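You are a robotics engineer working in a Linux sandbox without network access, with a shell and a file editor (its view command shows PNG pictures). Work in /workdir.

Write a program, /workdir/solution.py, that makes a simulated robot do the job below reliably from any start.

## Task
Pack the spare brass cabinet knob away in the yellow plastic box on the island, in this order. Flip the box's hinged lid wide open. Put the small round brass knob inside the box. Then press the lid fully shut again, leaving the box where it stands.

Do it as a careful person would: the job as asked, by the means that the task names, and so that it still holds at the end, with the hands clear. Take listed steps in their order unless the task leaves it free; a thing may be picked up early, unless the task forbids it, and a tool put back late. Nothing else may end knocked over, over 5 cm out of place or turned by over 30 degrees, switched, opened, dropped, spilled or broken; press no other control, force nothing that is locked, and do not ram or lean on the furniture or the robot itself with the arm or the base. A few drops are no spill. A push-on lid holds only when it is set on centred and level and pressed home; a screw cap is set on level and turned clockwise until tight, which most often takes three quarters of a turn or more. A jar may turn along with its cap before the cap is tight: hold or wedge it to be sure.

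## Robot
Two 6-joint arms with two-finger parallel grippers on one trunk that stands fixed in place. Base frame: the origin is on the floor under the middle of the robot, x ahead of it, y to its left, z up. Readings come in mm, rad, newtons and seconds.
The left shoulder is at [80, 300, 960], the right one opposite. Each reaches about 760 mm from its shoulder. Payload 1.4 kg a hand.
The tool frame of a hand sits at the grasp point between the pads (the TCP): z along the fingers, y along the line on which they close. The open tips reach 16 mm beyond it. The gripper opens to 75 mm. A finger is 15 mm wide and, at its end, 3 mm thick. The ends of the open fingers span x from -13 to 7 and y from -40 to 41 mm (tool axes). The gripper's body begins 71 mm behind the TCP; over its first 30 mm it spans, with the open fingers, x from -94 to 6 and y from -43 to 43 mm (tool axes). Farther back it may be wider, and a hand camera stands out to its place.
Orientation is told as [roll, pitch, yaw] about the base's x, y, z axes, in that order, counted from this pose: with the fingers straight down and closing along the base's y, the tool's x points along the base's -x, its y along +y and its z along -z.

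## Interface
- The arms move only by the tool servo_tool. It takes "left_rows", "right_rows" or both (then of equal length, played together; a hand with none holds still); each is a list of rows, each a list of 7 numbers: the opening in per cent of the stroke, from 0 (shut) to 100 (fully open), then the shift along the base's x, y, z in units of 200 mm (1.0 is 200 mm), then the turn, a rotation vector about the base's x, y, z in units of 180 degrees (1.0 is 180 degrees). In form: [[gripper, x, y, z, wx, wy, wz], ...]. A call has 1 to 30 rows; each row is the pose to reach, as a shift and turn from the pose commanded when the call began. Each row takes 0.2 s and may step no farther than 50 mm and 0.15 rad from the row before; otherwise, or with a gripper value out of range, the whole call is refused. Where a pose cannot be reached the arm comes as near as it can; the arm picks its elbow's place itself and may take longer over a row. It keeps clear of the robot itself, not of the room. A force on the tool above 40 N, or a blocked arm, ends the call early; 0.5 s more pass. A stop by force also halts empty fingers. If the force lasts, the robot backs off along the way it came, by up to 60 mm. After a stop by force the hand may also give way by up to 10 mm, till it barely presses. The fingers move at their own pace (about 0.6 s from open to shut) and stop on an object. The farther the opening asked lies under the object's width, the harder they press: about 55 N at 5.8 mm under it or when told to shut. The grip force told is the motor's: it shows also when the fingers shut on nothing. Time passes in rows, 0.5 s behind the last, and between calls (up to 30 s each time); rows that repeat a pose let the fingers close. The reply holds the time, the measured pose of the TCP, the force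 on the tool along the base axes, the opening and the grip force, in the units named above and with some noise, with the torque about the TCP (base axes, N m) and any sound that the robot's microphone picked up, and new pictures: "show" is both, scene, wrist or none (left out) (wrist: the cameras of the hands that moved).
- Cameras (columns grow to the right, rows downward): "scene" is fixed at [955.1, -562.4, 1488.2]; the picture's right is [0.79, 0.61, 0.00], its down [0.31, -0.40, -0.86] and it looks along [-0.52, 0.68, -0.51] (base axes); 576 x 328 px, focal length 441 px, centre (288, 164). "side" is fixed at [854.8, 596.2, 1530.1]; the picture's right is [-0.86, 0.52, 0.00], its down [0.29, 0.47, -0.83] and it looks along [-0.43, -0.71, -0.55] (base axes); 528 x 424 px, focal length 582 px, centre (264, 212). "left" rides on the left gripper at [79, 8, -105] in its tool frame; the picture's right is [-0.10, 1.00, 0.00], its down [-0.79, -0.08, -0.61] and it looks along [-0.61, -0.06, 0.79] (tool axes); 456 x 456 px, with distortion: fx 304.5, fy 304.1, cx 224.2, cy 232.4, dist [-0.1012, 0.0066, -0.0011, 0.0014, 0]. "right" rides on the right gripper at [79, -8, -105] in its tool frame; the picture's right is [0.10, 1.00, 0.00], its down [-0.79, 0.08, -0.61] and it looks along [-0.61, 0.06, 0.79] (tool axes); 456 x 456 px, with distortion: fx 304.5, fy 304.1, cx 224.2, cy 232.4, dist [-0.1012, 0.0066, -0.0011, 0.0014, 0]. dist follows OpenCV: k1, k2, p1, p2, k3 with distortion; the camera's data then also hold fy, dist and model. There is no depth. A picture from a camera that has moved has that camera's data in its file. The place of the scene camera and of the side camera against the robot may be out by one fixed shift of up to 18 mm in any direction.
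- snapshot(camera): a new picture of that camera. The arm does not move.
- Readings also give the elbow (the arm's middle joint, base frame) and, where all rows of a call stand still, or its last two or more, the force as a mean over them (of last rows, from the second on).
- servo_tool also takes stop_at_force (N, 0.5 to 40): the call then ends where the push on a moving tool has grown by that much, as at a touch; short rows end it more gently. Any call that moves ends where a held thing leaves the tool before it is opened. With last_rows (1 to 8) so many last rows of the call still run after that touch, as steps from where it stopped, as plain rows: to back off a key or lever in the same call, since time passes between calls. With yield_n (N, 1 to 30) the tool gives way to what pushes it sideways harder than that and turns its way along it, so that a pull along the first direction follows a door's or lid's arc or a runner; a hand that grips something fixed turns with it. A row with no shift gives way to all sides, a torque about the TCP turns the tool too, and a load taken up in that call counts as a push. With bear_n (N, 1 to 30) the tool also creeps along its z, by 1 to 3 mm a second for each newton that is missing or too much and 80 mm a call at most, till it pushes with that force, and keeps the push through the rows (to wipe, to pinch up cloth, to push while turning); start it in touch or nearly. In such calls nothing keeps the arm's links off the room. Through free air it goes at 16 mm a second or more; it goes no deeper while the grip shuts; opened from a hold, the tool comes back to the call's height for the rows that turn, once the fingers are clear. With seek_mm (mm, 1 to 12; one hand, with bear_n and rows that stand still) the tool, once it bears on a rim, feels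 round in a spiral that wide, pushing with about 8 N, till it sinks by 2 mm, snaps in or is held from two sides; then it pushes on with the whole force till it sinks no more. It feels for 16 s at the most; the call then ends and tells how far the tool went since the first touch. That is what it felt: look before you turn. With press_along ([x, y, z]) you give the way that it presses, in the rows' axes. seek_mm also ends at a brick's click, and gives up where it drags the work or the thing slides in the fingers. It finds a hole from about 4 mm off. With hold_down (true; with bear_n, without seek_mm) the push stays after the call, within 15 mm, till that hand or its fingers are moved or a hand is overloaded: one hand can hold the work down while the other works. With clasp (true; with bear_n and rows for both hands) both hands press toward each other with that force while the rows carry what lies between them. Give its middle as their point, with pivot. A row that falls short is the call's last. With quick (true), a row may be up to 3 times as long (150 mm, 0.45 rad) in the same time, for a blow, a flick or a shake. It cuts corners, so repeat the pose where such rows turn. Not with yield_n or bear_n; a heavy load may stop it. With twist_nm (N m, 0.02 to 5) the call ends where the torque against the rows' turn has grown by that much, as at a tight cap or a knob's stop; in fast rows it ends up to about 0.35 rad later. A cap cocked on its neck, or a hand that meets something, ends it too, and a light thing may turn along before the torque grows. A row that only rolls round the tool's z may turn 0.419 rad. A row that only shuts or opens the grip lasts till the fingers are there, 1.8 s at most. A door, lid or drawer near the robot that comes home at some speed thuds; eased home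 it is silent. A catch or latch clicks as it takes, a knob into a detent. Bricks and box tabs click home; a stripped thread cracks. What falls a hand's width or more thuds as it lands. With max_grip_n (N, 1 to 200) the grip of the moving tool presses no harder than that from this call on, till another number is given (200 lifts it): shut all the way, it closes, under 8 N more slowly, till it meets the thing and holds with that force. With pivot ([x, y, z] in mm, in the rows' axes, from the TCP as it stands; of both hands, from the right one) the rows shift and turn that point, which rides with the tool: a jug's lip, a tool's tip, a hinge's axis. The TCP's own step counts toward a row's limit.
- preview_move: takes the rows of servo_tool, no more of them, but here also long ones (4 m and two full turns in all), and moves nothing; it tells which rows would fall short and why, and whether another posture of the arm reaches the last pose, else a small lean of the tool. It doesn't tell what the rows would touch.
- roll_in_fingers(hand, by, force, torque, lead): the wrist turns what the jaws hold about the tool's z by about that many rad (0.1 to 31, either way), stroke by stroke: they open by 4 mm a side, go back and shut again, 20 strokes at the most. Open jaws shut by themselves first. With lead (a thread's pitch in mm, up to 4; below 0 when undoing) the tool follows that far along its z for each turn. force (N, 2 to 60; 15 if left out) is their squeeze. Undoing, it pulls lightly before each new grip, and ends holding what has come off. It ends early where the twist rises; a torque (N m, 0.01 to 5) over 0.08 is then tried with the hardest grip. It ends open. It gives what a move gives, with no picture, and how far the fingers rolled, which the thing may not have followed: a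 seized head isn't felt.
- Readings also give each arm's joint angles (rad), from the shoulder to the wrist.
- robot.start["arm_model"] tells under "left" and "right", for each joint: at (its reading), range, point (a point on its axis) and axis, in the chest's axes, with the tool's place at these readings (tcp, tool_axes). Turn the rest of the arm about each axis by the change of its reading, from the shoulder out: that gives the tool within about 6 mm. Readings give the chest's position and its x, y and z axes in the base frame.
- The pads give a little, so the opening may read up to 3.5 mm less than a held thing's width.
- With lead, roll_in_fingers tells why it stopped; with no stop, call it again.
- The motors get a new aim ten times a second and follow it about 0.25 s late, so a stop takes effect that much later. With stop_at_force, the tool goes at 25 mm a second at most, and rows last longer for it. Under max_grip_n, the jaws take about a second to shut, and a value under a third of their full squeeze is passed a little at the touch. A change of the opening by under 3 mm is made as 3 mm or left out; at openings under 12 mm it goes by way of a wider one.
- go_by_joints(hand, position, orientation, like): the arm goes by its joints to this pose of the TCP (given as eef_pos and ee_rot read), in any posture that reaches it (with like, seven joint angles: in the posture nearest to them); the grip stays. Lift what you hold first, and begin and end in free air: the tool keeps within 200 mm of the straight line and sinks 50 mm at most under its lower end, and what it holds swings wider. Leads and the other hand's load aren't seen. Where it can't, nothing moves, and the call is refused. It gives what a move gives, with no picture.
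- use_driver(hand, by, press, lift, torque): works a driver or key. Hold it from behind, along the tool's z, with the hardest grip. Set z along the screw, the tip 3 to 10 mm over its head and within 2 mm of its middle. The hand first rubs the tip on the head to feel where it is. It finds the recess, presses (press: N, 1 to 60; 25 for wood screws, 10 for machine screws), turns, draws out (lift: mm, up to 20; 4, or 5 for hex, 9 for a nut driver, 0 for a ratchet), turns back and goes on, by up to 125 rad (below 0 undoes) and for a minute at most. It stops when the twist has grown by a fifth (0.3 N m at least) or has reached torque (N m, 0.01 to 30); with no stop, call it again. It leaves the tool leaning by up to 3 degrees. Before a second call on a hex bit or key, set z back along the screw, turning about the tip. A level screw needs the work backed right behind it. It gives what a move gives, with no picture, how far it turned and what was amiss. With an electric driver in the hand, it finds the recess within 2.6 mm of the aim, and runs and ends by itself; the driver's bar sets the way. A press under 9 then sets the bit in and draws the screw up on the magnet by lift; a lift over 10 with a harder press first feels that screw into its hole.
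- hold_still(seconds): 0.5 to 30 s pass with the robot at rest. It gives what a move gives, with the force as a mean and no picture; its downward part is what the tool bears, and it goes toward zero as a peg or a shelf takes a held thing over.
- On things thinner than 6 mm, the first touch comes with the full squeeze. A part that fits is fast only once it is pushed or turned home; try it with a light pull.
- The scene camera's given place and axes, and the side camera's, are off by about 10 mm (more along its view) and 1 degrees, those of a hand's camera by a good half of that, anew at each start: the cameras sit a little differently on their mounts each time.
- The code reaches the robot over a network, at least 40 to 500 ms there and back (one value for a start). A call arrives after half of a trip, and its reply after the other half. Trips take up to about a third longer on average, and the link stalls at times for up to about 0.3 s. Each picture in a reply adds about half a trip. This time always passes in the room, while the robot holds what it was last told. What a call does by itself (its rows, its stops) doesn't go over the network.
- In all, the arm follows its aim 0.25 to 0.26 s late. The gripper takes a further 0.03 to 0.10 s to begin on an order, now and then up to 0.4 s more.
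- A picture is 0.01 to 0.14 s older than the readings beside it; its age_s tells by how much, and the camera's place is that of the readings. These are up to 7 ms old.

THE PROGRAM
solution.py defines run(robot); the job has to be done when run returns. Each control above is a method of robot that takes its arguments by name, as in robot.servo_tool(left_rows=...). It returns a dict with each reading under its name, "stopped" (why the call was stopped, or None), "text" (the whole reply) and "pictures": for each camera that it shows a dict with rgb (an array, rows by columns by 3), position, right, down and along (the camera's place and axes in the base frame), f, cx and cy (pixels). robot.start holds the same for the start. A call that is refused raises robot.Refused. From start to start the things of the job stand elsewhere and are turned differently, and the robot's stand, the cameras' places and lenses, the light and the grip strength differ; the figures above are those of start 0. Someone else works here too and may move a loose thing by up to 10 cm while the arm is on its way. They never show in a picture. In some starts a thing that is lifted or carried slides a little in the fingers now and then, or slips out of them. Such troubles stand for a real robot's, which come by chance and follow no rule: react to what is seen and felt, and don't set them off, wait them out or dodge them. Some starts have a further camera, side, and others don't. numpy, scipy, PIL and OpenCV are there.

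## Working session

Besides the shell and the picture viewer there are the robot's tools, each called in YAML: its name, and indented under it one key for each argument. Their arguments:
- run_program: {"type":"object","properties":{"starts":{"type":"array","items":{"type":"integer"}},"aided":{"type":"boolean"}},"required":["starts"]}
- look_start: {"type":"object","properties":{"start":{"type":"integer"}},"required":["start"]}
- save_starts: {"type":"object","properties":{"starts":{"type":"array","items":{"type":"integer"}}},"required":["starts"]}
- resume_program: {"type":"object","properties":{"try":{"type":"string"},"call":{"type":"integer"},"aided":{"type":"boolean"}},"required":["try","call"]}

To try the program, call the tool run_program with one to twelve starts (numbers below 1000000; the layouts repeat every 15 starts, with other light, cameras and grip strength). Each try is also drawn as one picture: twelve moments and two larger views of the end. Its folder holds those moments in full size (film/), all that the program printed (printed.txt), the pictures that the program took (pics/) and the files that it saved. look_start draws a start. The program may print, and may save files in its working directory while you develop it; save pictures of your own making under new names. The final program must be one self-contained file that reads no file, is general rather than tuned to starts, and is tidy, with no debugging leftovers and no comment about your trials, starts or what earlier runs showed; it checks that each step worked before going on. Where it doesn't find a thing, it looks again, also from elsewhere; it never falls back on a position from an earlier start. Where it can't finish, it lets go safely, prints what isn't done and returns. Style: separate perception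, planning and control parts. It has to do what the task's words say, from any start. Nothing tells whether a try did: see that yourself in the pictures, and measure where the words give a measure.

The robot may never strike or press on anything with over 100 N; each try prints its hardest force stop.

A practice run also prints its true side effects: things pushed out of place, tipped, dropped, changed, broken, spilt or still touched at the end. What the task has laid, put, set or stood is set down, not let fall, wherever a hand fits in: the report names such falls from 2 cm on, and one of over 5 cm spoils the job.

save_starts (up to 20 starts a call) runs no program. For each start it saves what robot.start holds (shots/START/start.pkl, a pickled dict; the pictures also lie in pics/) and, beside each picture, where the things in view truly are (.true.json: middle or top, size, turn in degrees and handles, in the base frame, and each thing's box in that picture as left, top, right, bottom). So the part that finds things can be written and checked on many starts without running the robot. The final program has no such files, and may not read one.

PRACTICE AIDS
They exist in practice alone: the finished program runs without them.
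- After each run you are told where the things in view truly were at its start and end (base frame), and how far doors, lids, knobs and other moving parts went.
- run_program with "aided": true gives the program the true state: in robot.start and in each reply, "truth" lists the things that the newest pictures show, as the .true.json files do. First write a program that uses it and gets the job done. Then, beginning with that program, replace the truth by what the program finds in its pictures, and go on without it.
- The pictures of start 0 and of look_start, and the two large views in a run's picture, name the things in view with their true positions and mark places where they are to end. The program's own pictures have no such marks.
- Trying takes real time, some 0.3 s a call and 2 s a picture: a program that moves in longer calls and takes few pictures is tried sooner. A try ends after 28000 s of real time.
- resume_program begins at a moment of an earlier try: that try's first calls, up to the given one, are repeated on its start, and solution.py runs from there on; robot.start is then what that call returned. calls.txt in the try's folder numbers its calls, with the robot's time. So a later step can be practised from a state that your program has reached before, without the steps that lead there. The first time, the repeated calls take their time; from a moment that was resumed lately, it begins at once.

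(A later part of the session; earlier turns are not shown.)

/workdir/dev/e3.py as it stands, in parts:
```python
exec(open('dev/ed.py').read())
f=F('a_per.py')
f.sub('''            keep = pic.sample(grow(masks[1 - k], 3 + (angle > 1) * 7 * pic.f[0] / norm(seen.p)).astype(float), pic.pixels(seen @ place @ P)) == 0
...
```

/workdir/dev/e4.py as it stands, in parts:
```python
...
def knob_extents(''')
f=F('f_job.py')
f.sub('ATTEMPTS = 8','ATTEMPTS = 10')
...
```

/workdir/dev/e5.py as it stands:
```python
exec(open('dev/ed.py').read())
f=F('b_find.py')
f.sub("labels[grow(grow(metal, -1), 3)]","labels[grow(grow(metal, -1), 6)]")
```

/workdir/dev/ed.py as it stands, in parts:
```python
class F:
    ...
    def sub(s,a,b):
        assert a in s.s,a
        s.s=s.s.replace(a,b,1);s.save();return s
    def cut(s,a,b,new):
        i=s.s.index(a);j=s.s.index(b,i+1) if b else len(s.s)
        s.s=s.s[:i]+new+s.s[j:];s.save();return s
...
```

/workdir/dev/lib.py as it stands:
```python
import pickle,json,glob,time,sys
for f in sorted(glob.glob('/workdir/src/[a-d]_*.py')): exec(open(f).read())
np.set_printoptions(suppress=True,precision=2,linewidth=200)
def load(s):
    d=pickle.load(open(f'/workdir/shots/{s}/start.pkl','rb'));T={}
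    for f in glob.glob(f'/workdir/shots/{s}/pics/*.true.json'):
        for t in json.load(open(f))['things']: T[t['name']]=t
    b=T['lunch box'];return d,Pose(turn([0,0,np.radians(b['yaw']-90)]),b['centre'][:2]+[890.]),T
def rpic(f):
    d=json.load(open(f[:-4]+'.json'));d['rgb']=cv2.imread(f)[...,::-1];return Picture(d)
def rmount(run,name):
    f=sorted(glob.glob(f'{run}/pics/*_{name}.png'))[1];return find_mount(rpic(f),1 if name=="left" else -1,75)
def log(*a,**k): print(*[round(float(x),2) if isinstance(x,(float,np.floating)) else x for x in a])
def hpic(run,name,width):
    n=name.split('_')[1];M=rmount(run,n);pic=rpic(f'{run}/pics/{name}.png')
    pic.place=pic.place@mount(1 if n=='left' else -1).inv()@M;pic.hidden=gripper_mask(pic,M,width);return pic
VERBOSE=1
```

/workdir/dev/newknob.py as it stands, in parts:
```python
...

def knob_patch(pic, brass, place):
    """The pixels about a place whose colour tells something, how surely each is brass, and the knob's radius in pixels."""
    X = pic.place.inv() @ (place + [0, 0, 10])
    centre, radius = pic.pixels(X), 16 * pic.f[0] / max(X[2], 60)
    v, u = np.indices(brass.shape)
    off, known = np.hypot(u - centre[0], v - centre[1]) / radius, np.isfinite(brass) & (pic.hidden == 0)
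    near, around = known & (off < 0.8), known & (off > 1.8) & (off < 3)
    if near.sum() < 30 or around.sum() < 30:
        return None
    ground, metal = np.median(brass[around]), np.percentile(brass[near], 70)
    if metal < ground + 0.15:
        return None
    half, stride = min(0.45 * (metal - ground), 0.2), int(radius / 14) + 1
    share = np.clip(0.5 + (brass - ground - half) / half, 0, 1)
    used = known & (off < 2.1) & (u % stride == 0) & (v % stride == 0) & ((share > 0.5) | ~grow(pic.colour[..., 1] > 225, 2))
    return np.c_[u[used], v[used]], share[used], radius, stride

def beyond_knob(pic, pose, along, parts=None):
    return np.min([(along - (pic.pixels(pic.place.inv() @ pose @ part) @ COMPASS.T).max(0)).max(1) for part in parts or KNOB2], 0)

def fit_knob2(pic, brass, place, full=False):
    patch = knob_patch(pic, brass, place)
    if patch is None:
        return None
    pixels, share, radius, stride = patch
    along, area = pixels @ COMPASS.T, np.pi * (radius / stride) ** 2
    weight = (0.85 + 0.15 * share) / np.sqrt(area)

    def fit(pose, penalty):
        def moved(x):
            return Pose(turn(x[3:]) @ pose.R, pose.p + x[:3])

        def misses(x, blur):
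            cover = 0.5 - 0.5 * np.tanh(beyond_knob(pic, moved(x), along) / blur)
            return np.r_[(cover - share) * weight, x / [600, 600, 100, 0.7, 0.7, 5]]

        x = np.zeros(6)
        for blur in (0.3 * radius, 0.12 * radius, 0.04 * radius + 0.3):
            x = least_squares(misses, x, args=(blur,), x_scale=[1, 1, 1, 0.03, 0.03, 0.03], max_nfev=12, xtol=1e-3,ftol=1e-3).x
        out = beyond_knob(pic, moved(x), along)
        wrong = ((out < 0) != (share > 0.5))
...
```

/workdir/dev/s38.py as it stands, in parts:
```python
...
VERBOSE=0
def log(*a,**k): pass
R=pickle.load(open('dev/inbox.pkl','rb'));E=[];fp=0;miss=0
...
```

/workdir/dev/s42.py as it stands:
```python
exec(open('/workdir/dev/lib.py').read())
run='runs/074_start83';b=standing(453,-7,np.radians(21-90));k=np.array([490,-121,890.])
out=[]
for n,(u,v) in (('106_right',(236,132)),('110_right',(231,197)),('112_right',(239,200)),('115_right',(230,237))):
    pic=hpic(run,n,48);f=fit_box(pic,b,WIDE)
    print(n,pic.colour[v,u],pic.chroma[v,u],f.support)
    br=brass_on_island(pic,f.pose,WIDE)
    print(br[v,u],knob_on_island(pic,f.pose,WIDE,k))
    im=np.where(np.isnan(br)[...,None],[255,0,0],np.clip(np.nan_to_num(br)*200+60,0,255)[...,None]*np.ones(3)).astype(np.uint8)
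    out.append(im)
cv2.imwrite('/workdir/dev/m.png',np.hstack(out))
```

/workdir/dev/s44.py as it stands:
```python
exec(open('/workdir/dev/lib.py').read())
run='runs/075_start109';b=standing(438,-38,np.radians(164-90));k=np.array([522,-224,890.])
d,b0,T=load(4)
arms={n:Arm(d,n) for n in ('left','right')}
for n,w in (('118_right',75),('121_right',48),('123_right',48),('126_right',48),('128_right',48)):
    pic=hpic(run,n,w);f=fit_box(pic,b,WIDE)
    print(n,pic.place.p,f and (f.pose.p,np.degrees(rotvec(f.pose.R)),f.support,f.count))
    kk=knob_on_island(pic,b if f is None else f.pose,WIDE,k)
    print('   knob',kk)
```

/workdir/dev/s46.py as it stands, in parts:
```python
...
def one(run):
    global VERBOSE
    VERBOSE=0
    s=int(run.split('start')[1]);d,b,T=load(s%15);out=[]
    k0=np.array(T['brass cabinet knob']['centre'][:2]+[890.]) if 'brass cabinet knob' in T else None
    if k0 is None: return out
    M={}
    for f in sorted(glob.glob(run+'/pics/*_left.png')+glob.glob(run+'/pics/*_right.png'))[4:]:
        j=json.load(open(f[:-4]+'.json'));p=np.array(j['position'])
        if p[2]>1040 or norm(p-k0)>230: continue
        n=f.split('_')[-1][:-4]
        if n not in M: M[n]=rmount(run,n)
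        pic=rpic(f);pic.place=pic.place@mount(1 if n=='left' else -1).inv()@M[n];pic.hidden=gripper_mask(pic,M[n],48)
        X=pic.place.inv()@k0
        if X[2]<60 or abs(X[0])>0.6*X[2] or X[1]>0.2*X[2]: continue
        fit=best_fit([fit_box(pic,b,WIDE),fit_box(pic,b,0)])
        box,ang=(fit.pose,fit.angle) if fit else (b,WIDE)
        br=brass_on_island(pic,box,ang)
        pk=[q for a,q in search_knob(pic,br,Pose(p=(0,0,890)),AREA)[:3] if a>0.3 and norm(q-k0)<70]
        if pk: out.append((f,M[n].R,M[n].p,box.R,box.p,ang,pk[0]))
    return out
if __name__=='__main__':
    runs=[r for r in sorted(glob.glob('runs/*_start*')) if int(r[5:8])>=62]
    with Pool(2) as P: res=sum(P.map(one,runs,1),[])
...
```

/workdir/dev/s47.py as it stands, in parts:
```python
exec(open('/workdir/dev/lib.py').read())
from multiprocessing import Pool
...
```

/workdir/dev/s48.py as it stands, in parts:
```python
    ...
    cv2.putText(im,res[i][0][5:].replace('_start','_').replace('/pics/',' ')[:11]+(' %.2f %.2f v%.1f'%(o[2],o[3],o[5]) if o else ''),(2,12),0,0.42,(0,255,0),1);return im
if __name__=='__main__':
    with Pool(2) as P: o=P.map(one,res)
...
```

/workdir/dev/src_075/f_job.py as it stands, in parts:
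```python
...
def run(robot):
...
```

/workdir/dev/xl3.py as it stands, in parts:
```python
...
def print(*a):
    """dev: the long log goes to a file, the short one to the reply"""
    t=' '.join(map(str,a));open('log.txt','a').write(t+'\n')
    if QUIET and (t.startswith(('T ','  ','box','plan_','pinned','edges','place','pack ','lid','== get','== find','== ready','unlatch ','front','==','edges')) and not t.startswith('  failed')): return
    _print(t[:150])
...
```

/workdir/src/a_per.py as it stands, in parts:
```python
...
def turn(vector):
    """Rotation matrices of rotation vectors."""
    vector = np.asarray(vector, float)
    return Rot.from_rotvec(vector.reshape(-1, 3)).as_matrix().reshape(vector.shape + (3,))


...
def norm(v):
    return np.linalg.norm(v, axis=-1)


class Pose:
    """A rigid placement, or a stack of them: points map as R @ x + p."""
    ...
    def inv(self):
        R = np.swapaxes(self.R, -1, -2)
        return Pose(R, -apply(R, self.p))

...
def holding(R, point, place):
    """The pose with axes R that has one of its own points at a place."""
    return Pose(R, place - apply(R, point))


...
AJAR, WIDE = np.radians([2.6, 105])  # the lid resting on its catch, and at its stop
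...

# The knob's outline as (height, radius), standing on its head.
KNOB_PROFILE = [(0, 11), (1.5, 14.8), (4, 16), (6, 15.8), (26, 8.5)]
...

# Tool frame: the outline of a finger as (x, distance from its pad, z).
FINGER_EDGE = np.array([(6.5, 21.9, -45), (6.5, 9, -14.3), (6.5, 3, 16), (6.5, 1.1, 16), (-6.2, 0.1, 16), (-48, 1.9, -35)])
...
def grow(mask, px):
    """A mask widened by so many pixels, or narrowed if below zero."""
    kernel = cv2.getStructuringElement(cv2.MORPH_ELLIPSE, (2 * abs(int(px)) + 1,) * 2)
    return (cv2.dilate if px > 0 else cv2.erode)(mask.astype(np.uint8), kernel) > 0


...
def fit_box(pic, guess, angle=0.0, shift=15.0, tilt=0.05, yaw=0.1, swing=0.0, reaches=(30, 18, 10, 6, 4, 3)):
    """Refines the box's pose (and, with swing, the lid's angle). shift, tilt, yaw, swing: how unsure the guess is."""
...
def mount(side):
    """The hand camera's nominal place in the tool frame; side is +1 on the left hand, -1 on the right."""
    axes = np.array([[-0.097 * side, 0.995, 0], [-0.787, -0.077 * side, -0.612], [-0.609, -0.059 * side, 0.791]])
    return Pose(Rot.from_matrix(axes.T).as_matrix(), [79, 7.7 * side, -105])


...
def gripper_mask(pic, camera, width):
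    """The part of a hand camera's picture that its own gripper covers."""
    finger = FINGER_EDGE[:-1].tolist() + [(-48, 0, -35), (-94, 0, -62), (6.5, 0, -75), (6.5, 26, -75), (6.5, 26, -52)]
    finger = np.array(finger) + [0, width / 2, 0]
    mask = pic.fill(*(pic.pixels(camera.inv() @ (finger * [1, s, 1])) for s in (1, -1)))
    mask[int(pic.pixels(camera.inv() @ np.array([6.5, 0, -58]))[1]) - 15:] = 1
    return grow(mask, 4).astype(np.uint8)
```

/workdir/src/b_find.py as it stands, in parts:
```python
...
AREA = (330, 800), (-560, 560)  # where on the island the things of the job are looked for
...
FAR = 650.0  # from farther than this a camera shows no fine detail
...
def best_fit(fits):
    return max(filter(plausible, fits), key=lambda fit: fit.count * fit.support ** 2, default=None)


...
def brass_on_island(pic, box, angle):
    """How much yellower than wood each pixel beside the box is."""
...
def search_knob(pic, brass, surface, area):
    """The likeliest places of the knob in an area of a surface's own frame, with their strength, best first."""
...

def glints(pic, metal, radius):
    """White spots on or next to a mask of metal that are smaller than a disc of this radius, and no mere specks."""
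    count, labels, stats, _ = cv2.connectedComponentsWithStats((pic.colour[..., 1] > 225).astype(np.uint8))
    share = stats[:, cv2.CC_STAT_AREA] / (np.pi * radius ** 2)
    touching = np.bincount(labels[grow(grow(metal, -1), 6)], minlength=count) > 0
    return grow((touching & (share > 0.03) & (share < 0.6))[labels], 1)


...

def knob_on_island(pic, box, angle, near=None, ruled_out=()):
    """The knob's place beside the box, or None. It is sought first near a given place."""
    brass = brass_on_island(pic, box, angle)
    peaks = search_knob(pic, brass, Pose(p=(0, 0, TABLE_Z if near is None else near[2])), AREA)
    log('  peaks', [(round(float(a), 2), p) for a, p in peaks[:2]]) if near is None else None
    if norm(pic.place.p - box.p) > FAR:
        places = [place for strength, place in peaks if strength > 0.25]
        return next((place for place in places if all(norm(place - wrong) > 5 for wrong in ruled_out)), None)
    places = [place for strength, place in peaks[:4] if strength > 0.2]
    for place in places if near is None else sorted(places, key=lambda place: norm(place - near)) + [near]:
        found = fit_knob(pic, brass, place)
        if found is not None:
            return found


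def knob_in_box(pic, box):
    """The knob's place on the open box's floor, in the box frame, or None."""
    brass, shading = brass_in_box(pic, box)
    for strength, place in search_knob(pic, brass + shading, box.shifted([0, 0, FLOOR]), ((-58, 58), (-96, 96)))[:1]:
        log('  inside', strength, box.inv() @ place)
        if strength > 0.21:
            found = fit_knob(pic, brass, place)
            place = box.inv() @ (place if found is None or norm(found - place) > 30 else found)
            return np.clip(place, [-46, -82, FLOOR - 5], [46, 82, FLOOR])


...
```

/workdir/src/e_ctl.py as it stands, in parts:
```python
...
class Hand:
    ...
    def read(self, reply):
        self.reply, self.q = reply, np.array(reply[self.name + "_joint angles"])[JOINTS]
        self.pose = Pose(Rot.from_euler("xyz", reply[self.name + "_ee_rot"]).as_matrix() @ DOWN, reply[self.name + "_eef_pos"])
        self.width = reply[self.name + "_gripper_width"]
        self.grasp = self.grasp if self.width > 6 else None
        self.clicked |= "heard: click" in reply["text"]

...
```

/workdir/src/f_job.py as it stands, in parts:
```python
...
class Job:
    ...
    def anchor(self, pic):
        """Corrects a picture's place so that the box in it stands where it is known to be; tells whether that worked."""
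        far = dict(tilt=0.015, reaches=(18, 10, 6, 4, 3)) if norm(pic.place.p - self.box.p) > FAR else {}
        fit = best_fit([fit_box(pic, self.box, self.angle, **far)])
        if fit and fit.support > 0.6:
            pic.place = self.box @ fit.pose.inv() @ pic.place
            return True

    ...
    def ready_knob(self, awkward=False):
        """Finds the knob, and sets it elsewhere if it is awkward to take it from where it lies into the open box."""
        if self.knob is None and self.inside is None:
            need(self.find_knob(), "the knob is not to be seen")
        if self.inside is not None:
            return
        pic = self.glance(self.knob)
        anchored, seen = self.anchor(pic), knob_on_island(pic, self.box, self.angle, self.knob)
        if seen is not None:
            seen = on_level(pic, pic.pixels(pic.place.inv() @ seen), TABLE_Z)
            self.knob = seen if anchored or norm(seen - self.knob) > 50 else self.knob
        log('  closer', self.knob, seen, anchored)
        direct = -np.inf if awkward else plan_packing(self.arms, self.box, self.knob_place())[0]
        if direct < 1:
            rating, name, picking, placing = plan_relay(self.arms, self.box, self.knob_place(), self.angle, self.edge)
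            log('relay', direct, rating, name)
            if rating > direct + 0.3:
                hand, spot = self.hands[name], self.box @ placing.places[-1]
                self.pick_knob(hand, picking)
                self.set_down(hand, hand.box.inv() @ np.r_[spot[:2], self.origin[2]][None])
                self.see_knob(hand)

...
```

View /workdir/dev/m.png

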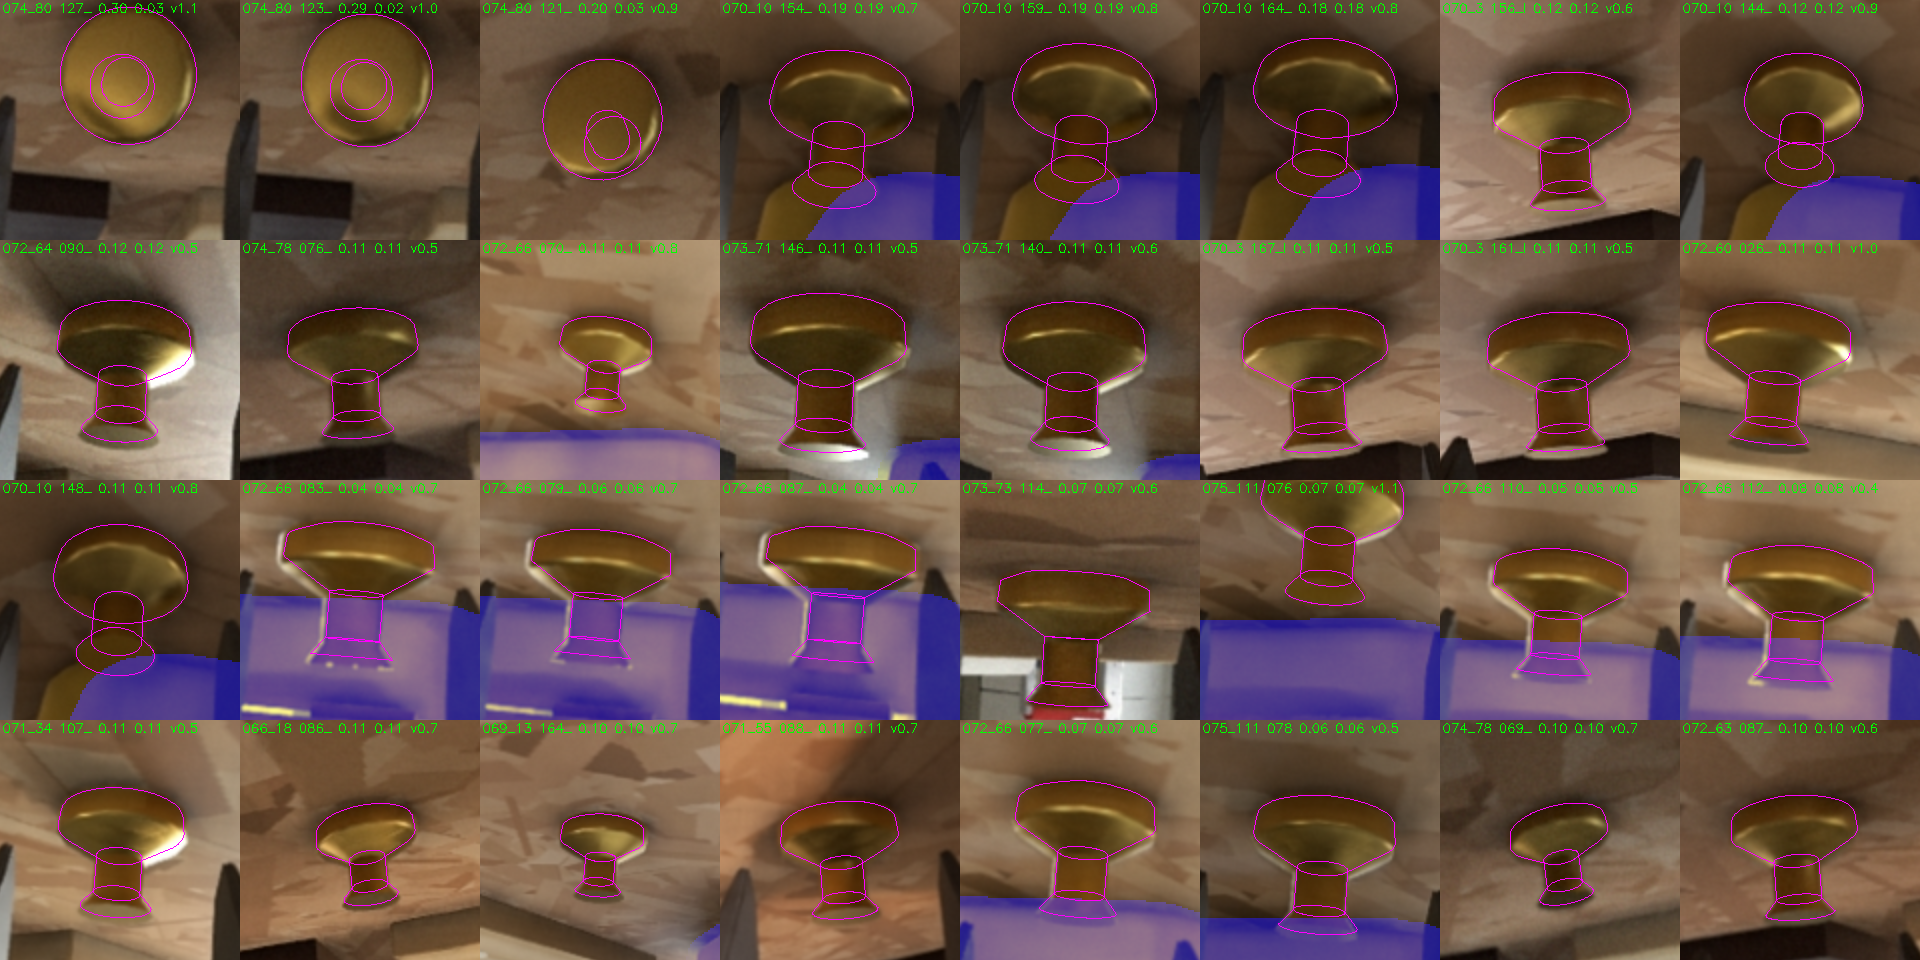

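```bash
cd /workdir; python3 dev/s38.py; cat > dev/e6.py <<'E'
exec(open('dev/ed.py').read())
f=F('a_per.py')
f.cut("# The knob's outline as (height, radius)","# Tool frame: the outline",'''# The knob stands on its head. Its head, neck and foot are each convex, with outlines given as (height, radius).
KNOB_PROFILES = [[(0, 10.6), (2, 15.3), (6, 15.7), (12.5, 5.6)], [(12.5, 5.6), (22, 5.6)], [(22, 5.6), (25.7, 8.5)]]
COMPASS = turn(np.arange(32)[:, None] * [0, 0, np.pi / 16])[:, :2, 0]
KNOB = [np.array([(*r * way, z) for z, r in profile for way in COMPASS]) for profile in KNOB_PROFILES]

''')
f=F('b_find.py')
f.cut("def glints(","def knob_on_island(",'''def knob_patch(pic, brass, place):
    """Pixels about a place whose colour tells something, how surely each is brass, and the knob's radius and area there."""
    X = pic.place.inv() @ (place + [0, 0, 10])
    centre, radius = pic.pixels(X), 16 * pic.f[0] / max(X[2], 60)
    v, u = np.indices(brass.shape)
    off, known = np.hypot(u - centre[0], v - centre[1]) / radius, np.isfinite(brass) & (pic.hidden == 0)
    near, around = known & (off < 0.8), known & (off > 1.8) & (off < 3)
    if near.sum() < 30 or around.sum() < 30:
        return None
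    ground, metal = np.median(brass[around]), np.percentile(brass[near], 70)
    if metal < ground + 0.15:
        return None
    half, stride = min(0.45 * (metal - ground), 0.2), int(radius / 14) + 1
    share, glare = np.clip((brass - ground) / half - 0.5, 0, 1), grow(pic.colour[..., 1] > 225, 2)
    used = known & (off < 2.1) & (u % stride == 0) & (v % stride == 0) & ((share > 0.5) | ~glare)
    return np.c_[u[used], v[used]], share[used], radius, np.pi * (radius / stride) ** 2


def fit_knob(pic, brass, place):
    """The knob's place from its silhouette in a close picture; None if it isn't there. A lying knob counts as a lower one."""
    patch = knob_patch(pic, brass, place)
    if patch is None:
        return None
    pixels, share, radius, area = patch
    extents, weight = pixels @ COMPASS.T, (0.85 + 0.15 * share) / np.sqrt(area)

    def beyond(pose):
        return np.min([(extents - (pic.pixels(pic.place.inv() @ pose @ part) @ COMPASS.T).max(0)).max(1) for part in KNOB], 0)

    def fit(pose, penalty):
        def moved(x):
            return Pose(turn(x[3:]) @ pose.R, pose.p + x[:3])

        def misses(x, blur):
            return np.r_[(0.5 - 0.5 * np.tanh(beyond(moved(x)) / blur) - share) * weight, x / [600, 600, 100, 0.7, 0.7, 5]]

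        x = np.zeros(6)
        for blur in (0.3 * radius, 0.12 * radius, 0.04 * radius + 0.3):
            x = least_squares(misses, x, args=(blur,), x_scale=[1, 1, 1, 0.03, 0.03, 0.03], max_nfev=12, xtol=1e-3, ftol=1e-3).x
        out = beyond(moved(x))
        wrong = ((out < 0) != (share > 0.5))[out < 0.4 * radius].sum() / max((out < 0).sum(), 1)
        return norm(misses(x, blur)) ** 2 + penalty, wrong if (out < 0).sum() > 0.25 * area else np.inf, moved(x)

    fits = [fit(Pose(p=place), 0)]
    if fits[0][1] > 0.12:
        upside_down = Pose(turn([np.pi, 0, 0]), place + [0, 0, 26])
        lying = [holding(turn([0, 0, a]) @ turn([0, 1.95, 0]), [0, 0, 9], place + [0, 0, 13]) for a in np.arange(6) * np.pi / 3]
        fits += [fit(pose, 0.03) for pose in [upside_down] + lying]
    _, wrong, pose = min(fits, key=lambda result: result[0])
    VERBOSE and log('  knob fit', fits[0][1], wrong, pose.p, pose.R[2, 2], len(extents))
    if wrong < 0.3:
        return np.r_[(pose @ [0, 0, 7])[:2], (pose @ np.vstack(KNOB))[:, 2].min() - 5 * (abs(pose.R[2, 2]) < 0.8)]


''')
E
python3 dev/e6.py; grep -n "def cut" -A6 dev/ed.py; grep -n "KNOB\b" src/*.py; python3 dev/s38.py; python3 dev/s44.py | grep knob; python3 dev/s42.py | grep fit
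```

```text
2 12 [ 1.  1.  2.  2.  2.  2.  2.  2.  3.  3.  3.  3.  3.  3.  4.  4.  4.  4.  4.  5.  5.  5.  5.  5.  6.  6.  6.  6.  6.  6.  6.  6.  6.  7.  7.  7.  7.  7.  7.  8.  8.  8.  9.  9.  9.  9. 10. 10. 10.
 10. 11. 11. 12. 13. 14. 14. 15. 17. 18. 28. 29.]
6:    def cut(s,a,b,new):
7-        i=s.s.index(a);j=s.s.index(b,i+1) if b else len(s.s)
8-        s.s=s.s[:i]+new+s.s[j:];s.save();return s
9-    def save(s): open(s.f,'w').write(s.s)
src/a_per.py:113:KNOB = [np.array([(*r * way, z) for z, r in profile for way in COMPASS]) for profile in KNOB_PROFILES]
src/b_find.py:190:        return np.min([(extents - (pic.pixels(pic.place.inv() @ pose @ part) @ COMPASS.T).max(0)).max(1) for part in KNOB], 0)
src/b_find.py:214:        return np.r_[(pose @ [0, 0, 7])[:2], (pose @ np.vstack(KNOB))[:, 2].min() - 5 * (abs(pose.R[2, 2]) < 0.8)]
2 12 [ 0.  1.  1.  2.  2.  2.  2.  3.  3.  3.  3.  3.  3.  3.  3.  4.  4.  4.  4.  4.  4.  4.  4.  4.  4.  5.  5.  5.  5.  5.  6.  6.  6.  6.  6.  6.  8.  8.  8.  8.  8.  8.  9.  9.  9.  9. 10. 10. 10.
 10. 11. 13. 13. 14. 16. 17. 17. 18. 18. 25. 28.]
  knob fit 0.02 0.02 [ 508.72 -241.    885.75] 1.0 722
   knob [ 508.92 -240.88  885.4 ]
  knob fit 0.08 0.08 [ 503.02 -237.4   881.78] 1.0 2197
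   knob [ 503.25 -237.32  881.41]
  knob fit inf inf [ 503.39 -240.68  890.04] 1.0 779
   knob None
  knob fit 0.08 0.08 [ 515.1  -224.63  880.08] 1.0 1217
   knob [ 515.29 -224.64  879.8 ]
  knob fit 0.1 0.1 [ 520.2  -224.52  880.36] 1.0 1206
   knob [ 520.31 -224.48  880.19]
  knob fit 0.05 0.05 [ 486.06 -130.28  888.83] 1.0 1238
  knob fit 0.07 0.07 [ 488.74 -126.95  885.05] 1.0 1322
  knob fit 0.06 0.06 [ 487.47 -124.93  885.64] 1.0 1483
  knob fit 0.06 0.06 [ 488.92 -126.41  886.  ] 1.0 1302
```

```bash
cd /workdir; cat > dev/s50.py <<'E'
exec(open('/workdir/dev/lib.py').read())
from multiprocessing import Pool
L=[]
def log(*a): L.append(a)
def one(run):
    s=int(run.split('start')[1]);d,b,T=load(s%15);out=[];M={}
    k0=np.array(T['brass cabinet knob']['centre'][:2]+[890.])
    for f in sorted(glob.glob(run+'/pics/*_left.png')+glob.glob(run+'/pics/*_right.png'))[2:]:
        j=json.load(open(f[:-4]+'.json'));p=np.array(j['position'])
        if p[2]<1080: continue
        n=f.split('_')[-1][:-4]
        if n not in M: M[n]=rmount(run,n)
        pic=rpic(f);pic.place=pic.place@mount(1 if n=='left' else -1).inv()@M[n];pic.hidden=gripper_mask(pic,M[n],75)
        fit=best_fit([fit_box(pic,b,WIDE),fit_box(pic,b,0)])
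        if not fit or fit.support<0.7: continue
        br=brass_on_island(pic,fit.pose,fit.angle)
        for a,q in search_knob(pic,br,Pose(p=(0,0,890)),AREA)[:4]:
            if a>0.2:
                L.clear();k=fit_knob(pic,br,q);u,v=pic.pixels(pic.place.inv()@(q+[0,0,13])).astype(int)
                im=cv2.resize(cv2.copyMakeBorder(pic.rgb[...,::-1],200,200,200,200,0)[v+160:v+240,u+160:u+240],(120,120))
                out.append((f,a,norm(q-k0),k,L[0][1:3] if L else (9,9),im))
    return out
if __name__=='__main__':
    runs=[r for r in sorted(glob.glob('runs/*_start*')) if int(r[5:8]) in (72,75,71)]
    with Pool(2) as P: res=sum(P.map(one,runs,1),[])
    print(len(res),sum(r[3] is None for r in res))
    def t(r):
        im=r[5].copy();cv2.putText(im,'%.2f %.2f %.2f'%(r[1],*r[4]),(2,12),0,0.42,(0,255,0) if r[3] is not None else (0,0,255),1);return im
    A=[t(r) for r in res if r[3] is None][:32];B=[t(r) for r in sorted((r for r in res if r[3] is not None),key=lambda r:-r[4][1])][:32]
    A+=[0*B[0]]*(32-len(A));T=A+B
    cv2.imwrite('dev/m.png',np.vstack([np.hstack(T[k:k+16]) for k in range(0,64,16)]))
E
time python3 dev/s50.py
```

```text
156 21
real	4m14.734s
user	7m45.940s
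sys	0m14.789s
```

View /workdir/dev/m.png

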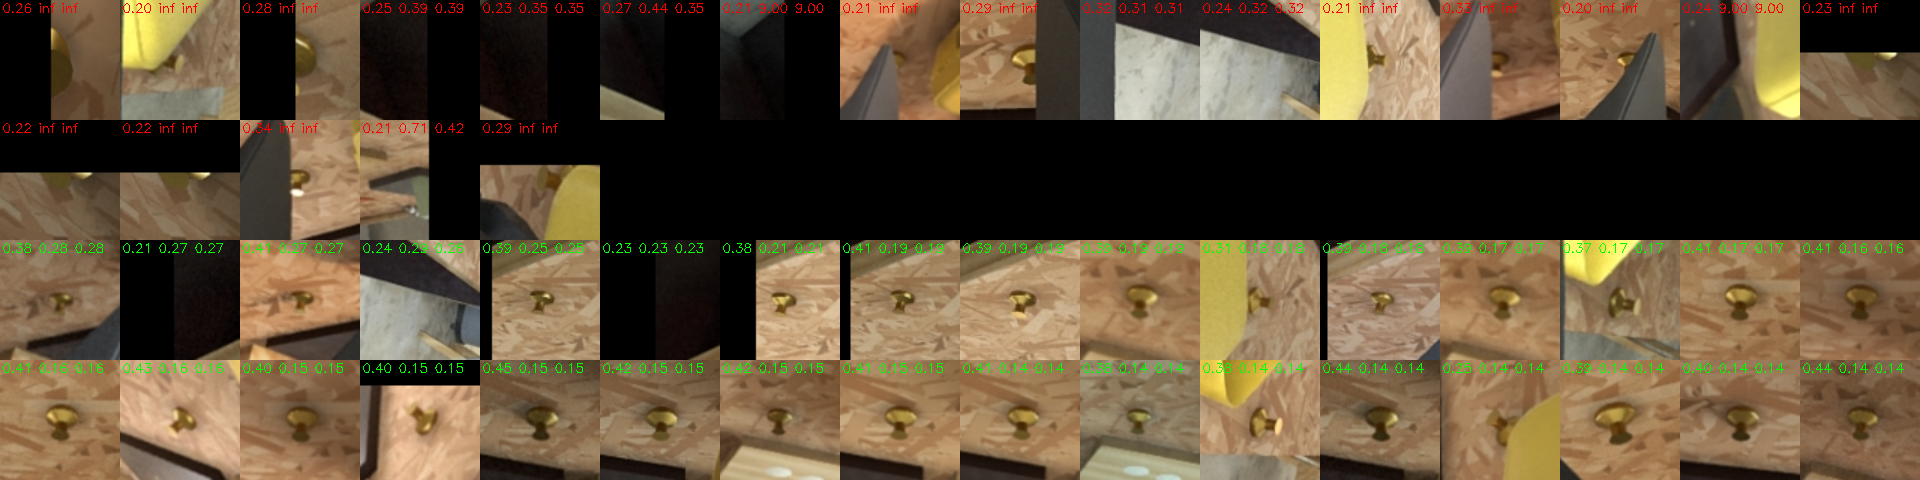

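```bash
cd /workdir; cat > dev/e7.py <<'E'
exec(open('dev/ed.py').read())
f=F('b_find.py')
f.sub("def fit_knob(pic, brass, place):","def fit_knob(pic, brass, place, tolerance=0.3):")
f.sub("    if wrong < 0.3:\n","    if wrong < tolerance:\n")
f.cut('''    if norm(pic.place.p - box.p) > FAR:
        places''','def knob_in_box(','''    far = norm(pic.place.p - box.p) > FAR
    peaks = [peak for peak in peaks if all(norm(peak[1] - wrong) > (5 if far else 20) for wrong in ruled_out)]
    if far:
        return next((place for strength, place in peaks if strength > 0.25), None)
    peaks = [peak for peak in peaks[:4] if peak[0] > 0.2]
    for strength, place in peaks if near is None else sorted(peaks, key=lambda peak: norm(peak[1] - near)) + [(0.3, near)]:
        found = fit_knob(pic, brass, place, 0.85 * min(strength, 0.4))
        if found is not None:
            return found


''')
f=F('f_job.py')
f.sub("anchored, seen = self.anchor(pic), knob_on_island(pic, self.box, self.angle, self.knob)","anchored, seen = self.anchor(pic), knob_on_island(pic, self.box, self.angle, self.knob, self.no_knob_at)")
E
python3 dev/e7.py; sh dev/mk.sh full; cat dev/full.py | head -30
```

```text
(no output)
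```

run_program:
  starts: [109,66,83,100,101,102,103,104]
  aided: true

```text
start 109: the program ran to its end; ended at 237 s after 101 calls; force stops 0; side effects: none; picture: runs/076_start109/film.png
truly, at the start (base frame, mm): lunch box lid middle [440.0, -27.0, 957.0], turned to -0.0 degrees (shut 0.0, open 105.0); brass cabinet knob middle [570.0, -206.0, 903.0], turned 2.0 degrees; lunch box middle [440.0, -30.0, 911.0], turned 170.0 degrees; shelf edge with loose banding middle [710.0, 350.0, 899.0], turned 90.0 degrees; undrilled drawer front middle [740.0, -320.0, 899.0], turned 88.0 degrees
truly, at the end (base frame, mm): lunch box lid middle [435.0, -29.0, 957.0], turned to -0.0 degrees (shut 0.0, open 105.0); lunch box middle [435.0, -31.0, 912.0], turned 168.0 degrees; shelf edge with loose banding middle [710.0, 350.0, 899.0], turned 90.0 degrees; undrilled drawer front middle [740.0, -320.0, 899.0], turned 88.0 degrees
truly, parts that move: lunch box lid turns from 0 (shut) to 105 (open) degrees: -0 at the start, -0 to 105 on the way, -0 at the end
pried 19 4.0 -0.78  |box -5,4,1 -2d lid 2.5
Done: the knob is in the box and the lid is latched.

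start 66: the program ran to its end; ended at 235 s after 107 calls; force stops 0; side effects: none; picture: runs/076_start66/film.png
truly, at the start (base frame, mm): lunch box lid middle [514.0, 68.0, 957.0], turned to -0.0 degrees (shut 0.0, open 105.0); brass cabinet knob middle [486.0, -128.0, 903.0], turned 54.0 degrees; lunch box middle [515.0, 65.0, 911.0], turned -163.0 degrees; shelf edge with loose banding middle [710.0, 300.0, 899.0], turned 90.0 degrees; undrilled drawer front middle [740.0, -370.0, 899.0], turned 88.0 degrees
truly, at the end (base frame, mm): lunch box lid middle [514.0, 66.0, 957.0], turned to -0.0 degrees (shut 0.0, open 105.0); brass cabinet knob middle [521.0, 65.0, 907.0], turned -8.0 degrees; lunch box middle [515.0, 63.0, 912.0], turned -162.0 degrees; shelf edge with loose banding middle [710.0, 300.0, 899.0], turned 90.0 degrees; undrilled drawer front middle [740.0, -370.0, 899.0], turned 88.0 degrees
truly, parts that move: lunch box lid turns from 0 (shut) to 105 (open) degrees: -0 at the start, -0 to 105 on the way, -0 at the end
pried 19 4.31 0.64  |box -1,2,1 1d lid 2.5
Done: the knob is in the box and the lid is latched.

start 83: the program ran to its end; ended at 266 s after 100 calls; force stops 0; side effects: none; picture: runs/076_start83/film.png
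truly, at the start (base frame, mm): lunch box lid middle [455.0, -11.0, 957.0], turned to -0.0 degrees (shut 0.0, open 105.0); brass cabinet knob middle [513.0, -233.0, 903.0], turned 25.0 degrees; lunch box middle [454.0, -8.0, 911.0], turned 21.0 degrees; shelf edge with loose banding middle [710.0, 350.0, 899.0], turned 90.0 degrees; undrilled drawer front middle [740.0, -320.0, 899.0], turned 88.0 degrees
truly, at the end (base frame, mm): lunch box lid middle [455.0, -8.0, 957.0], turned to -0.0 degrees (shut 0.0, open 105.0); brass cabinet knob middle [428.0, -16.0, 907.0], turned 30.0 degrees; lunch box middle [454.0, -5.0, 912.0], turned 21.0 degrees; shelf edge with loose banding middle [710.0, 350.0, 899.0], turned 90.0 degrees; undrilled drawer front middle [740.0, -320.0, 899.0], turned 88.0 degrees
truly, parts that move: lunch box lid turns from 0 (shut) to 105 (open) degrees: -0 at the start, -0 to 105 on the way, -0 at the end
pried 19 3.35 -1.08  |box 0,-2,1 -1d lid 2.5
Done: the knob is in the box and the lid is latched.

start 100: the program ran to its end; ended at 315 s after 173 calls; force stops 0; side effects: lunch box was pushed out of place; picture: runs/076_start100/film.png
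truly, at the start (base frame, mm): lunch box lid middle [518.0, 81.0, 957.0], turned to -0.0 degrees (shut 0.0, open 105.0); brass cabinet knob middle [486.0, -77.0, 903.0], turned -112.0 degrees; lunch box middle [520.0, 82.0, 911.0], turned -65.0 degrees; shelf edge with loose banding middle [710.0, 350.0, 899.0], turned 90.0 degrees; undrilled drawer front middle [740.0, -320.0, 899.0], turned 88.0 degrees
truly, at the end (base frame, mm): lunch box lid middle [490.0, -73.0, 67.0], turned to -0.0 degrees (shut 0.0, open 105.0); brass cabinet knob middle [492.0, -88.0, 903.0], turned -123.0 degrees; shelf edge with loose banding middle [710.0, 350.0, 899.0], turned 90.0 degrees; undrilled drawer front middle [740.0, -320.0, 899.0], turned 88.0 degrees
truly, parts that move: lunch box lid turns from 0 (shut) to 105 (open) degrees: -0 at the start, -0 to 38.4 on the way, -0 at the end
pried 19 1.0 -0.17  |box -3,-1,1 0d lid 2.4
open_lid: the box is not where it was
  failed  |box -90,-47,1 -21d lid 14.0
open_lid: the box is not where it was
  failed  |box -169,-80,0 13d lid 14.2
open_lid: no arm reaches the lid
  failed  |box -28,-153,-889 3d lid -0.0
open_lid: no arm reaches the lid
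  failed  |box -28,-153,-889 3d lid -0.0
open_lid: no arm reaches the lid
  failed  |box -28,-153,-889 3d lid -0.0
open_lid: no arm reaches the lid
  failed  |box -28,-153,-889 3d lid -0.0
open_lid: no arm reaches the lid
  failed  |box -28,-153,-889 3d lid -0.0
open_lid: no arm reaches the lid
  failed  |box -28,-153,-889 3d lid -0.0
open_lid: no arm reaches the lid
  failed  |box -28,-153,-889 3d lid -0.0
open_lid: no arm reaches the lid
  failed  |box -28,-153,-889 3d lid -0.0
Not done: opening the lid, putting the knob in, shutting the lid, leaving the box in its place

start 101: the program ran to its end; ended at 286 s after 125 calls; force stops 0; side effects: none; picture: runs/076_start101/film.png
truly, at the start (base frame, mm): lunch box lid middle [517.0, -65.0, 957.0], turned to -0.0 degrees (shut 0.0, open 105.0); brass cabinet knob middle [567.0, -279.0, 903.0], turned -124.0 degrees; lunch box middle [516.0, -68.0, 911.0], turned 165.0 degrees; shelf edge with loose banding middle [710.0, 350.0, 899.0], turned 90.0 degrees; undrilled drawer front middle [740.0, -320.0, 899.0], turned 88.0 degrees
truly, at the end (base frame, mm): lunch box lid middle [514.0, -76.0, 957.0], turned to -0.0 degrees (shut 0.0, open 105.0); brass cabinet knob middle [519.0, -78.0, 907.0], turned 145.0 degrees; lunch box middle [513.0, -79.0, 912.0], turned 166.0 degrees; shelf edge with loose banding middle [710.0, 350.0, 899.0], turned 90.0 degrees; undrilled drawer front middle [740.0, -320.0, 899.0], turned 88.0 degrees
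truly, parts that move: lunch box lid turns from 0 (shut) to 105 (open) degrees: -0 at the start, -0 to 105 on the way, -0 at the end
pried 19 4.25 -0.5  |box 0,1,1 0d lid 2.5
Done: the knob is in the box and the lid is latched.

start 102: the program ran to its end; ended at 213 s after 99 calls; force stops 0; side effects: none; picture: runs/076_start102/film.png
truly, at the start (base frame, mm): lunch box lid middle [519.0, -78.0, 957.0], turned to -0.0 degrees (shut 0.0, open 105.0); brass cabinet knob middle [451.0, -317.0, 903.0], turned 156.0 degrees; lunch box middle [519.0, -75.0, 911.0], turned 9.0 degrees; shelf edge with loose banding middle [710.0, 300.0, 899.0], turned 90.0 degrees; undrilled drawer front middle [740.0, -370.0, 899.0], turned 88.0 degrees
truly, at the end (base frame, mm): lunch box lid middle [518.0, -68.0, 957.0], turned to -0.0 degrees (shut 0.0, open 105.0); brass cabinet knob middle [492.0, -66.0, 907.0], turned 170.0 degrees; lunch box middle [518.0, -65.0, 912.0], turned 9.0 degrees; shelf edge with loose banding middle [710.0, 300.0, 899.0], turned 90.0 degrees; undrilled drawer front middle [740.0, -370.0, 899.0], turned 88.0 degrees
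truly, parts that move: lunch box lid turns from 0 (shut) to 105 (open) degrees: -0 at the start, -0 to 105 on the way, -0 at the end
pried 19 2.92 0.02  |box 1,0,1 0d lid 2.5
Done: the knob is in the box and the lid is latched.

start 103: the program ran to its end; ended at 238 s after 102 calls; force stops 0; side effects: none; picture: runs/076_start103/film.png
truly, at the start (base frame, mm): lunch box lid middle [589.0, 83.0, 957.0], turned to -0.0 degrees (shut 0.0, open 105.0); brass cabinet knob middle [652.0, -89.0, 903.0], turned -84.0 degrees; lunch box middle [591.0, 82.0, 911.0], turned -117.0 degrees; shelf edge with loose banding middle [810.0, 350.0, 899.0], turned 90.0 degrees; undrilled drawer front middle [840.0, -320.0, 899.0], turned 88.0 degrees
truly, at the end (base frame, mm): lunch box lid middle [592.0, 83.0, 957.0], turned to -0.0 degrees (shut 0.0, open 105.0); brass cabinet knob middle [583.0, 59.0, 907.0], turned -94.0 degrees; lunch box middle [594.0, 82.0, 912.0], turned -117.0 degrees
truly, parts that move: lunch box lid turns from 0 (shut) to 105 (open) degrees: -0 at the start, -0 to 105 on the way, -0 at the end
pried 19 3.47 -0.37  |box 1,1,1 0d lid 2.4
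Done: the knob is in the box and the lid is latched.

start 104: the program ran to its end; ended at 267 s after 126 calls; force stops 1, the hardest at 40 N; side effects: none; picture: runs/076_start104/film.png
truly, at the start (base frame, mm): lunch box lid middle [498.0, 218.0, 957.0], turned to -0.0 degrees (shut 0.0, open 105.0); brass cabinet knob middle [486.0, -21.0, 903.0], turned -25.0 degrees; lunch box middle [499.0, 220.0, 911.0], turned -31.0 degrees
truly, at the end (base frame, mm): lunch box lid middle [499.0, 219.0, 957.0], turned to -0.0 degrees (shut 0.0, open 105.0); brass cabinet knob middle [544.0, 191.0, 907.0], turned 44.0 degrees; lunch box middle [501.0, 221.0, 912.0], turned -30.0 degrees; shelf edge with loose banding middle [760.0, 400.0, 899.0], turned 90.0 degrees
truly, parts that move: lunch box lid turns from 0 (shut) to 105 (open) degrees: -0 at the start, -0 to 105 on the way, -0 at the end
pried 19 2.43 0.64  |box -1,-2,1 1d lid 2.5
shut_lid: stopped in row 10 (left hand): the force on the tool passed its limit at 40 N (the readings are from after the stop); the commanded pose is 
  failed  |box 2,1,1 1d lid -0.0 heard: click
REALIGN left True [-5.4  1.9 -4.1]
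REALIGN right True [-0.2  0.8  0.8]
Done: the knob is in the box and the lid is latched.
```

```bash
cd /workdir; head -60 runs/076_start100/log.txt | cut -c1-170; ls runs/076_start100/pics | grep png | head -50 | tr '\n' ' '; cut -c1-60,150-400 runs/076_start100/trace.txt | sed -n 14,75p | awk '{print}' | cut -c1-60 | head -0
```

```text
edges 344.0
== get_ready 2.2
box [14.9 -7.1] -1.74 0.77 65 0.36 0.0
box [5.3 7.9] 0.6 0.91 108 0.66 0.0
== find_box 8.4
  ease 0.6
== ready_box 8.4
  peaks [(0.46, array([494., -68., 890.])), (0.14, array([ 754., -252.,  890.]))]
  closer [489.1 -68.3 890. ] [489.1 -68.3 890. ] True
== ready_knob 16.6
unlatch right -1 57.0 13.0 44.0
pinned [-1.1  0.   2.2]  |box -2,-1,1 0d lid -0.0
  miss [-0.5  1.4 -0.4] 17.0 5.5  |box -3,-1,1 0d lid -0.0
  miss [-0.5  1.  -0.6] 17.0 5.5  |box -3,-1,1 0d lid -0.0
pried 19 1.0 -0.17  |box -3,-1,1 0d lid 2.4
  miss [-2.5 -2.1  0.9] 17.0 5.5  |box -3,-1,1 0d lid 2.4
  miss [-3.3 -2.4 -0.3] 17.0 5.5  |box -3,-1,1 0d lid 2.5
  miss [-2.4  0.7  2.4] 17.0 5.5  |box -3,-1,1 0d lid 2.4
  miss [-3.5 -1.6 -1.3] 17.0 5.5  |box -3,-1,1 0d lid 2.5
  fit r 0.03 4 [  0.1  10.3 -13.1] [-0.2  0.  -0.1] 0.0
open_lid: the box is not where it was
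  failed  |box -90,-47,1 -21d lid 14.0
box [12.6 -4.6] -2.22 0.78 70 1.53 0.0
box [2.  9.1] 2.45 0.92 160 1.77 0.0
  ease 0.55
plan_opening right 2.2
lid 0.0 0.7  |box -78,-64,1 -6d lid 2.6
unlatch right 1 57.0 13.0 36.0
pinned [-0.9  2.3  5.5]  |box -79,-65,1 -6d lid 2.3
  fit r 0.59 92 [-0.4 -0.9  0.1] [-0.7 -0.3  0.3] 0.0
  miss [ 0.3  0.1 -1.9] 21.0 13.0  |box -79,-65,1 -7d lid 2.4
  miss [ 0.   1.7 -1.3] 21.0 13.0  |box -79,-65,1 -7d lid 2.4
  miss [ 0.3 -0.  -2. ] 21.0 13.0  |box -79,-65,1 -7d lid 2.4
  NO FIT right
open_lid: the box is not where it was
  failed  |box -169,-80,0 13d lid 14.2
box [243.3  93.7] -26.52 0.78 51 2.0 1.83
open_lid: no arm reaches the lid
  failed  |box -28,-153,-889 3d lid -0.0
box [243.5  94.6] -26.55 0.8 51 2.0 1.83
open_lid: no arm reaches the lid
  failed  |box -28,-153,-889 3d lid -0.0
box [243.9  95.9] -26.43 0.78 50 2.0 1.83
open_lid: no arm reaches the lid
  failed  |box -28,-153,-889 3d lid -0.0
box [243.8  95.5] -26.55 0.8 51 2.0 1.83
open_lid: no arm reaches the lid
  failed  |box -28,-153,-889 3d lid -0.0
box [243.7  95.4] -26.54 0.78 50 2.0 1.83
open_lid: no arm reaches the lid
  failed  |box -28,-153,-889 3d lid -0.0
box [243.7  95.3] -26.54 0.78 50 2.0 1.83
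open_lid: no arm reaches the lid
  failed  |box -28,-153,-889 3d lid -0.0
box [243.7  95.3] -26.56 0.78 50 2.0 1.83
open_lid: no arm reaches the lid
  failed  |box -28,-153,-889 3d lid -0.0
box [243.7  95.3] -26.55 0.78 50 2.0 1.83
open_lid: no arm reaches the lid
  failed  |box -28,-153,-889 3d lid -0.0
000_left.png 000_right.png 000_scene.png 000_side.png 002_left.png 003_right.png 004_scene.png 006_left.png 009_scene.png 011_right.png 015_left.png 022_right.png 024_right.png 028_right.png 035_right.png 042_right.png 048_right.png 050_right.png 056_right.png 063_right.png 071_right.png 078_right.png 085_right.png 090_right.png 097_scene.png 099_left.png 103_right.png 107_left.png 117_right.png 119_right.png 123_right.png 130_right.png 134_right.png 141_right.png 146_right.png 152_scene.png 153_side.png 155_left.png 158_scene.png 159_side.png 161_left.png 164_scene.png 165_side.png 167_left.png 170_scene.png 171_side.png 173_left.png 176_scene.png 177_side.png 179_left.png 
```

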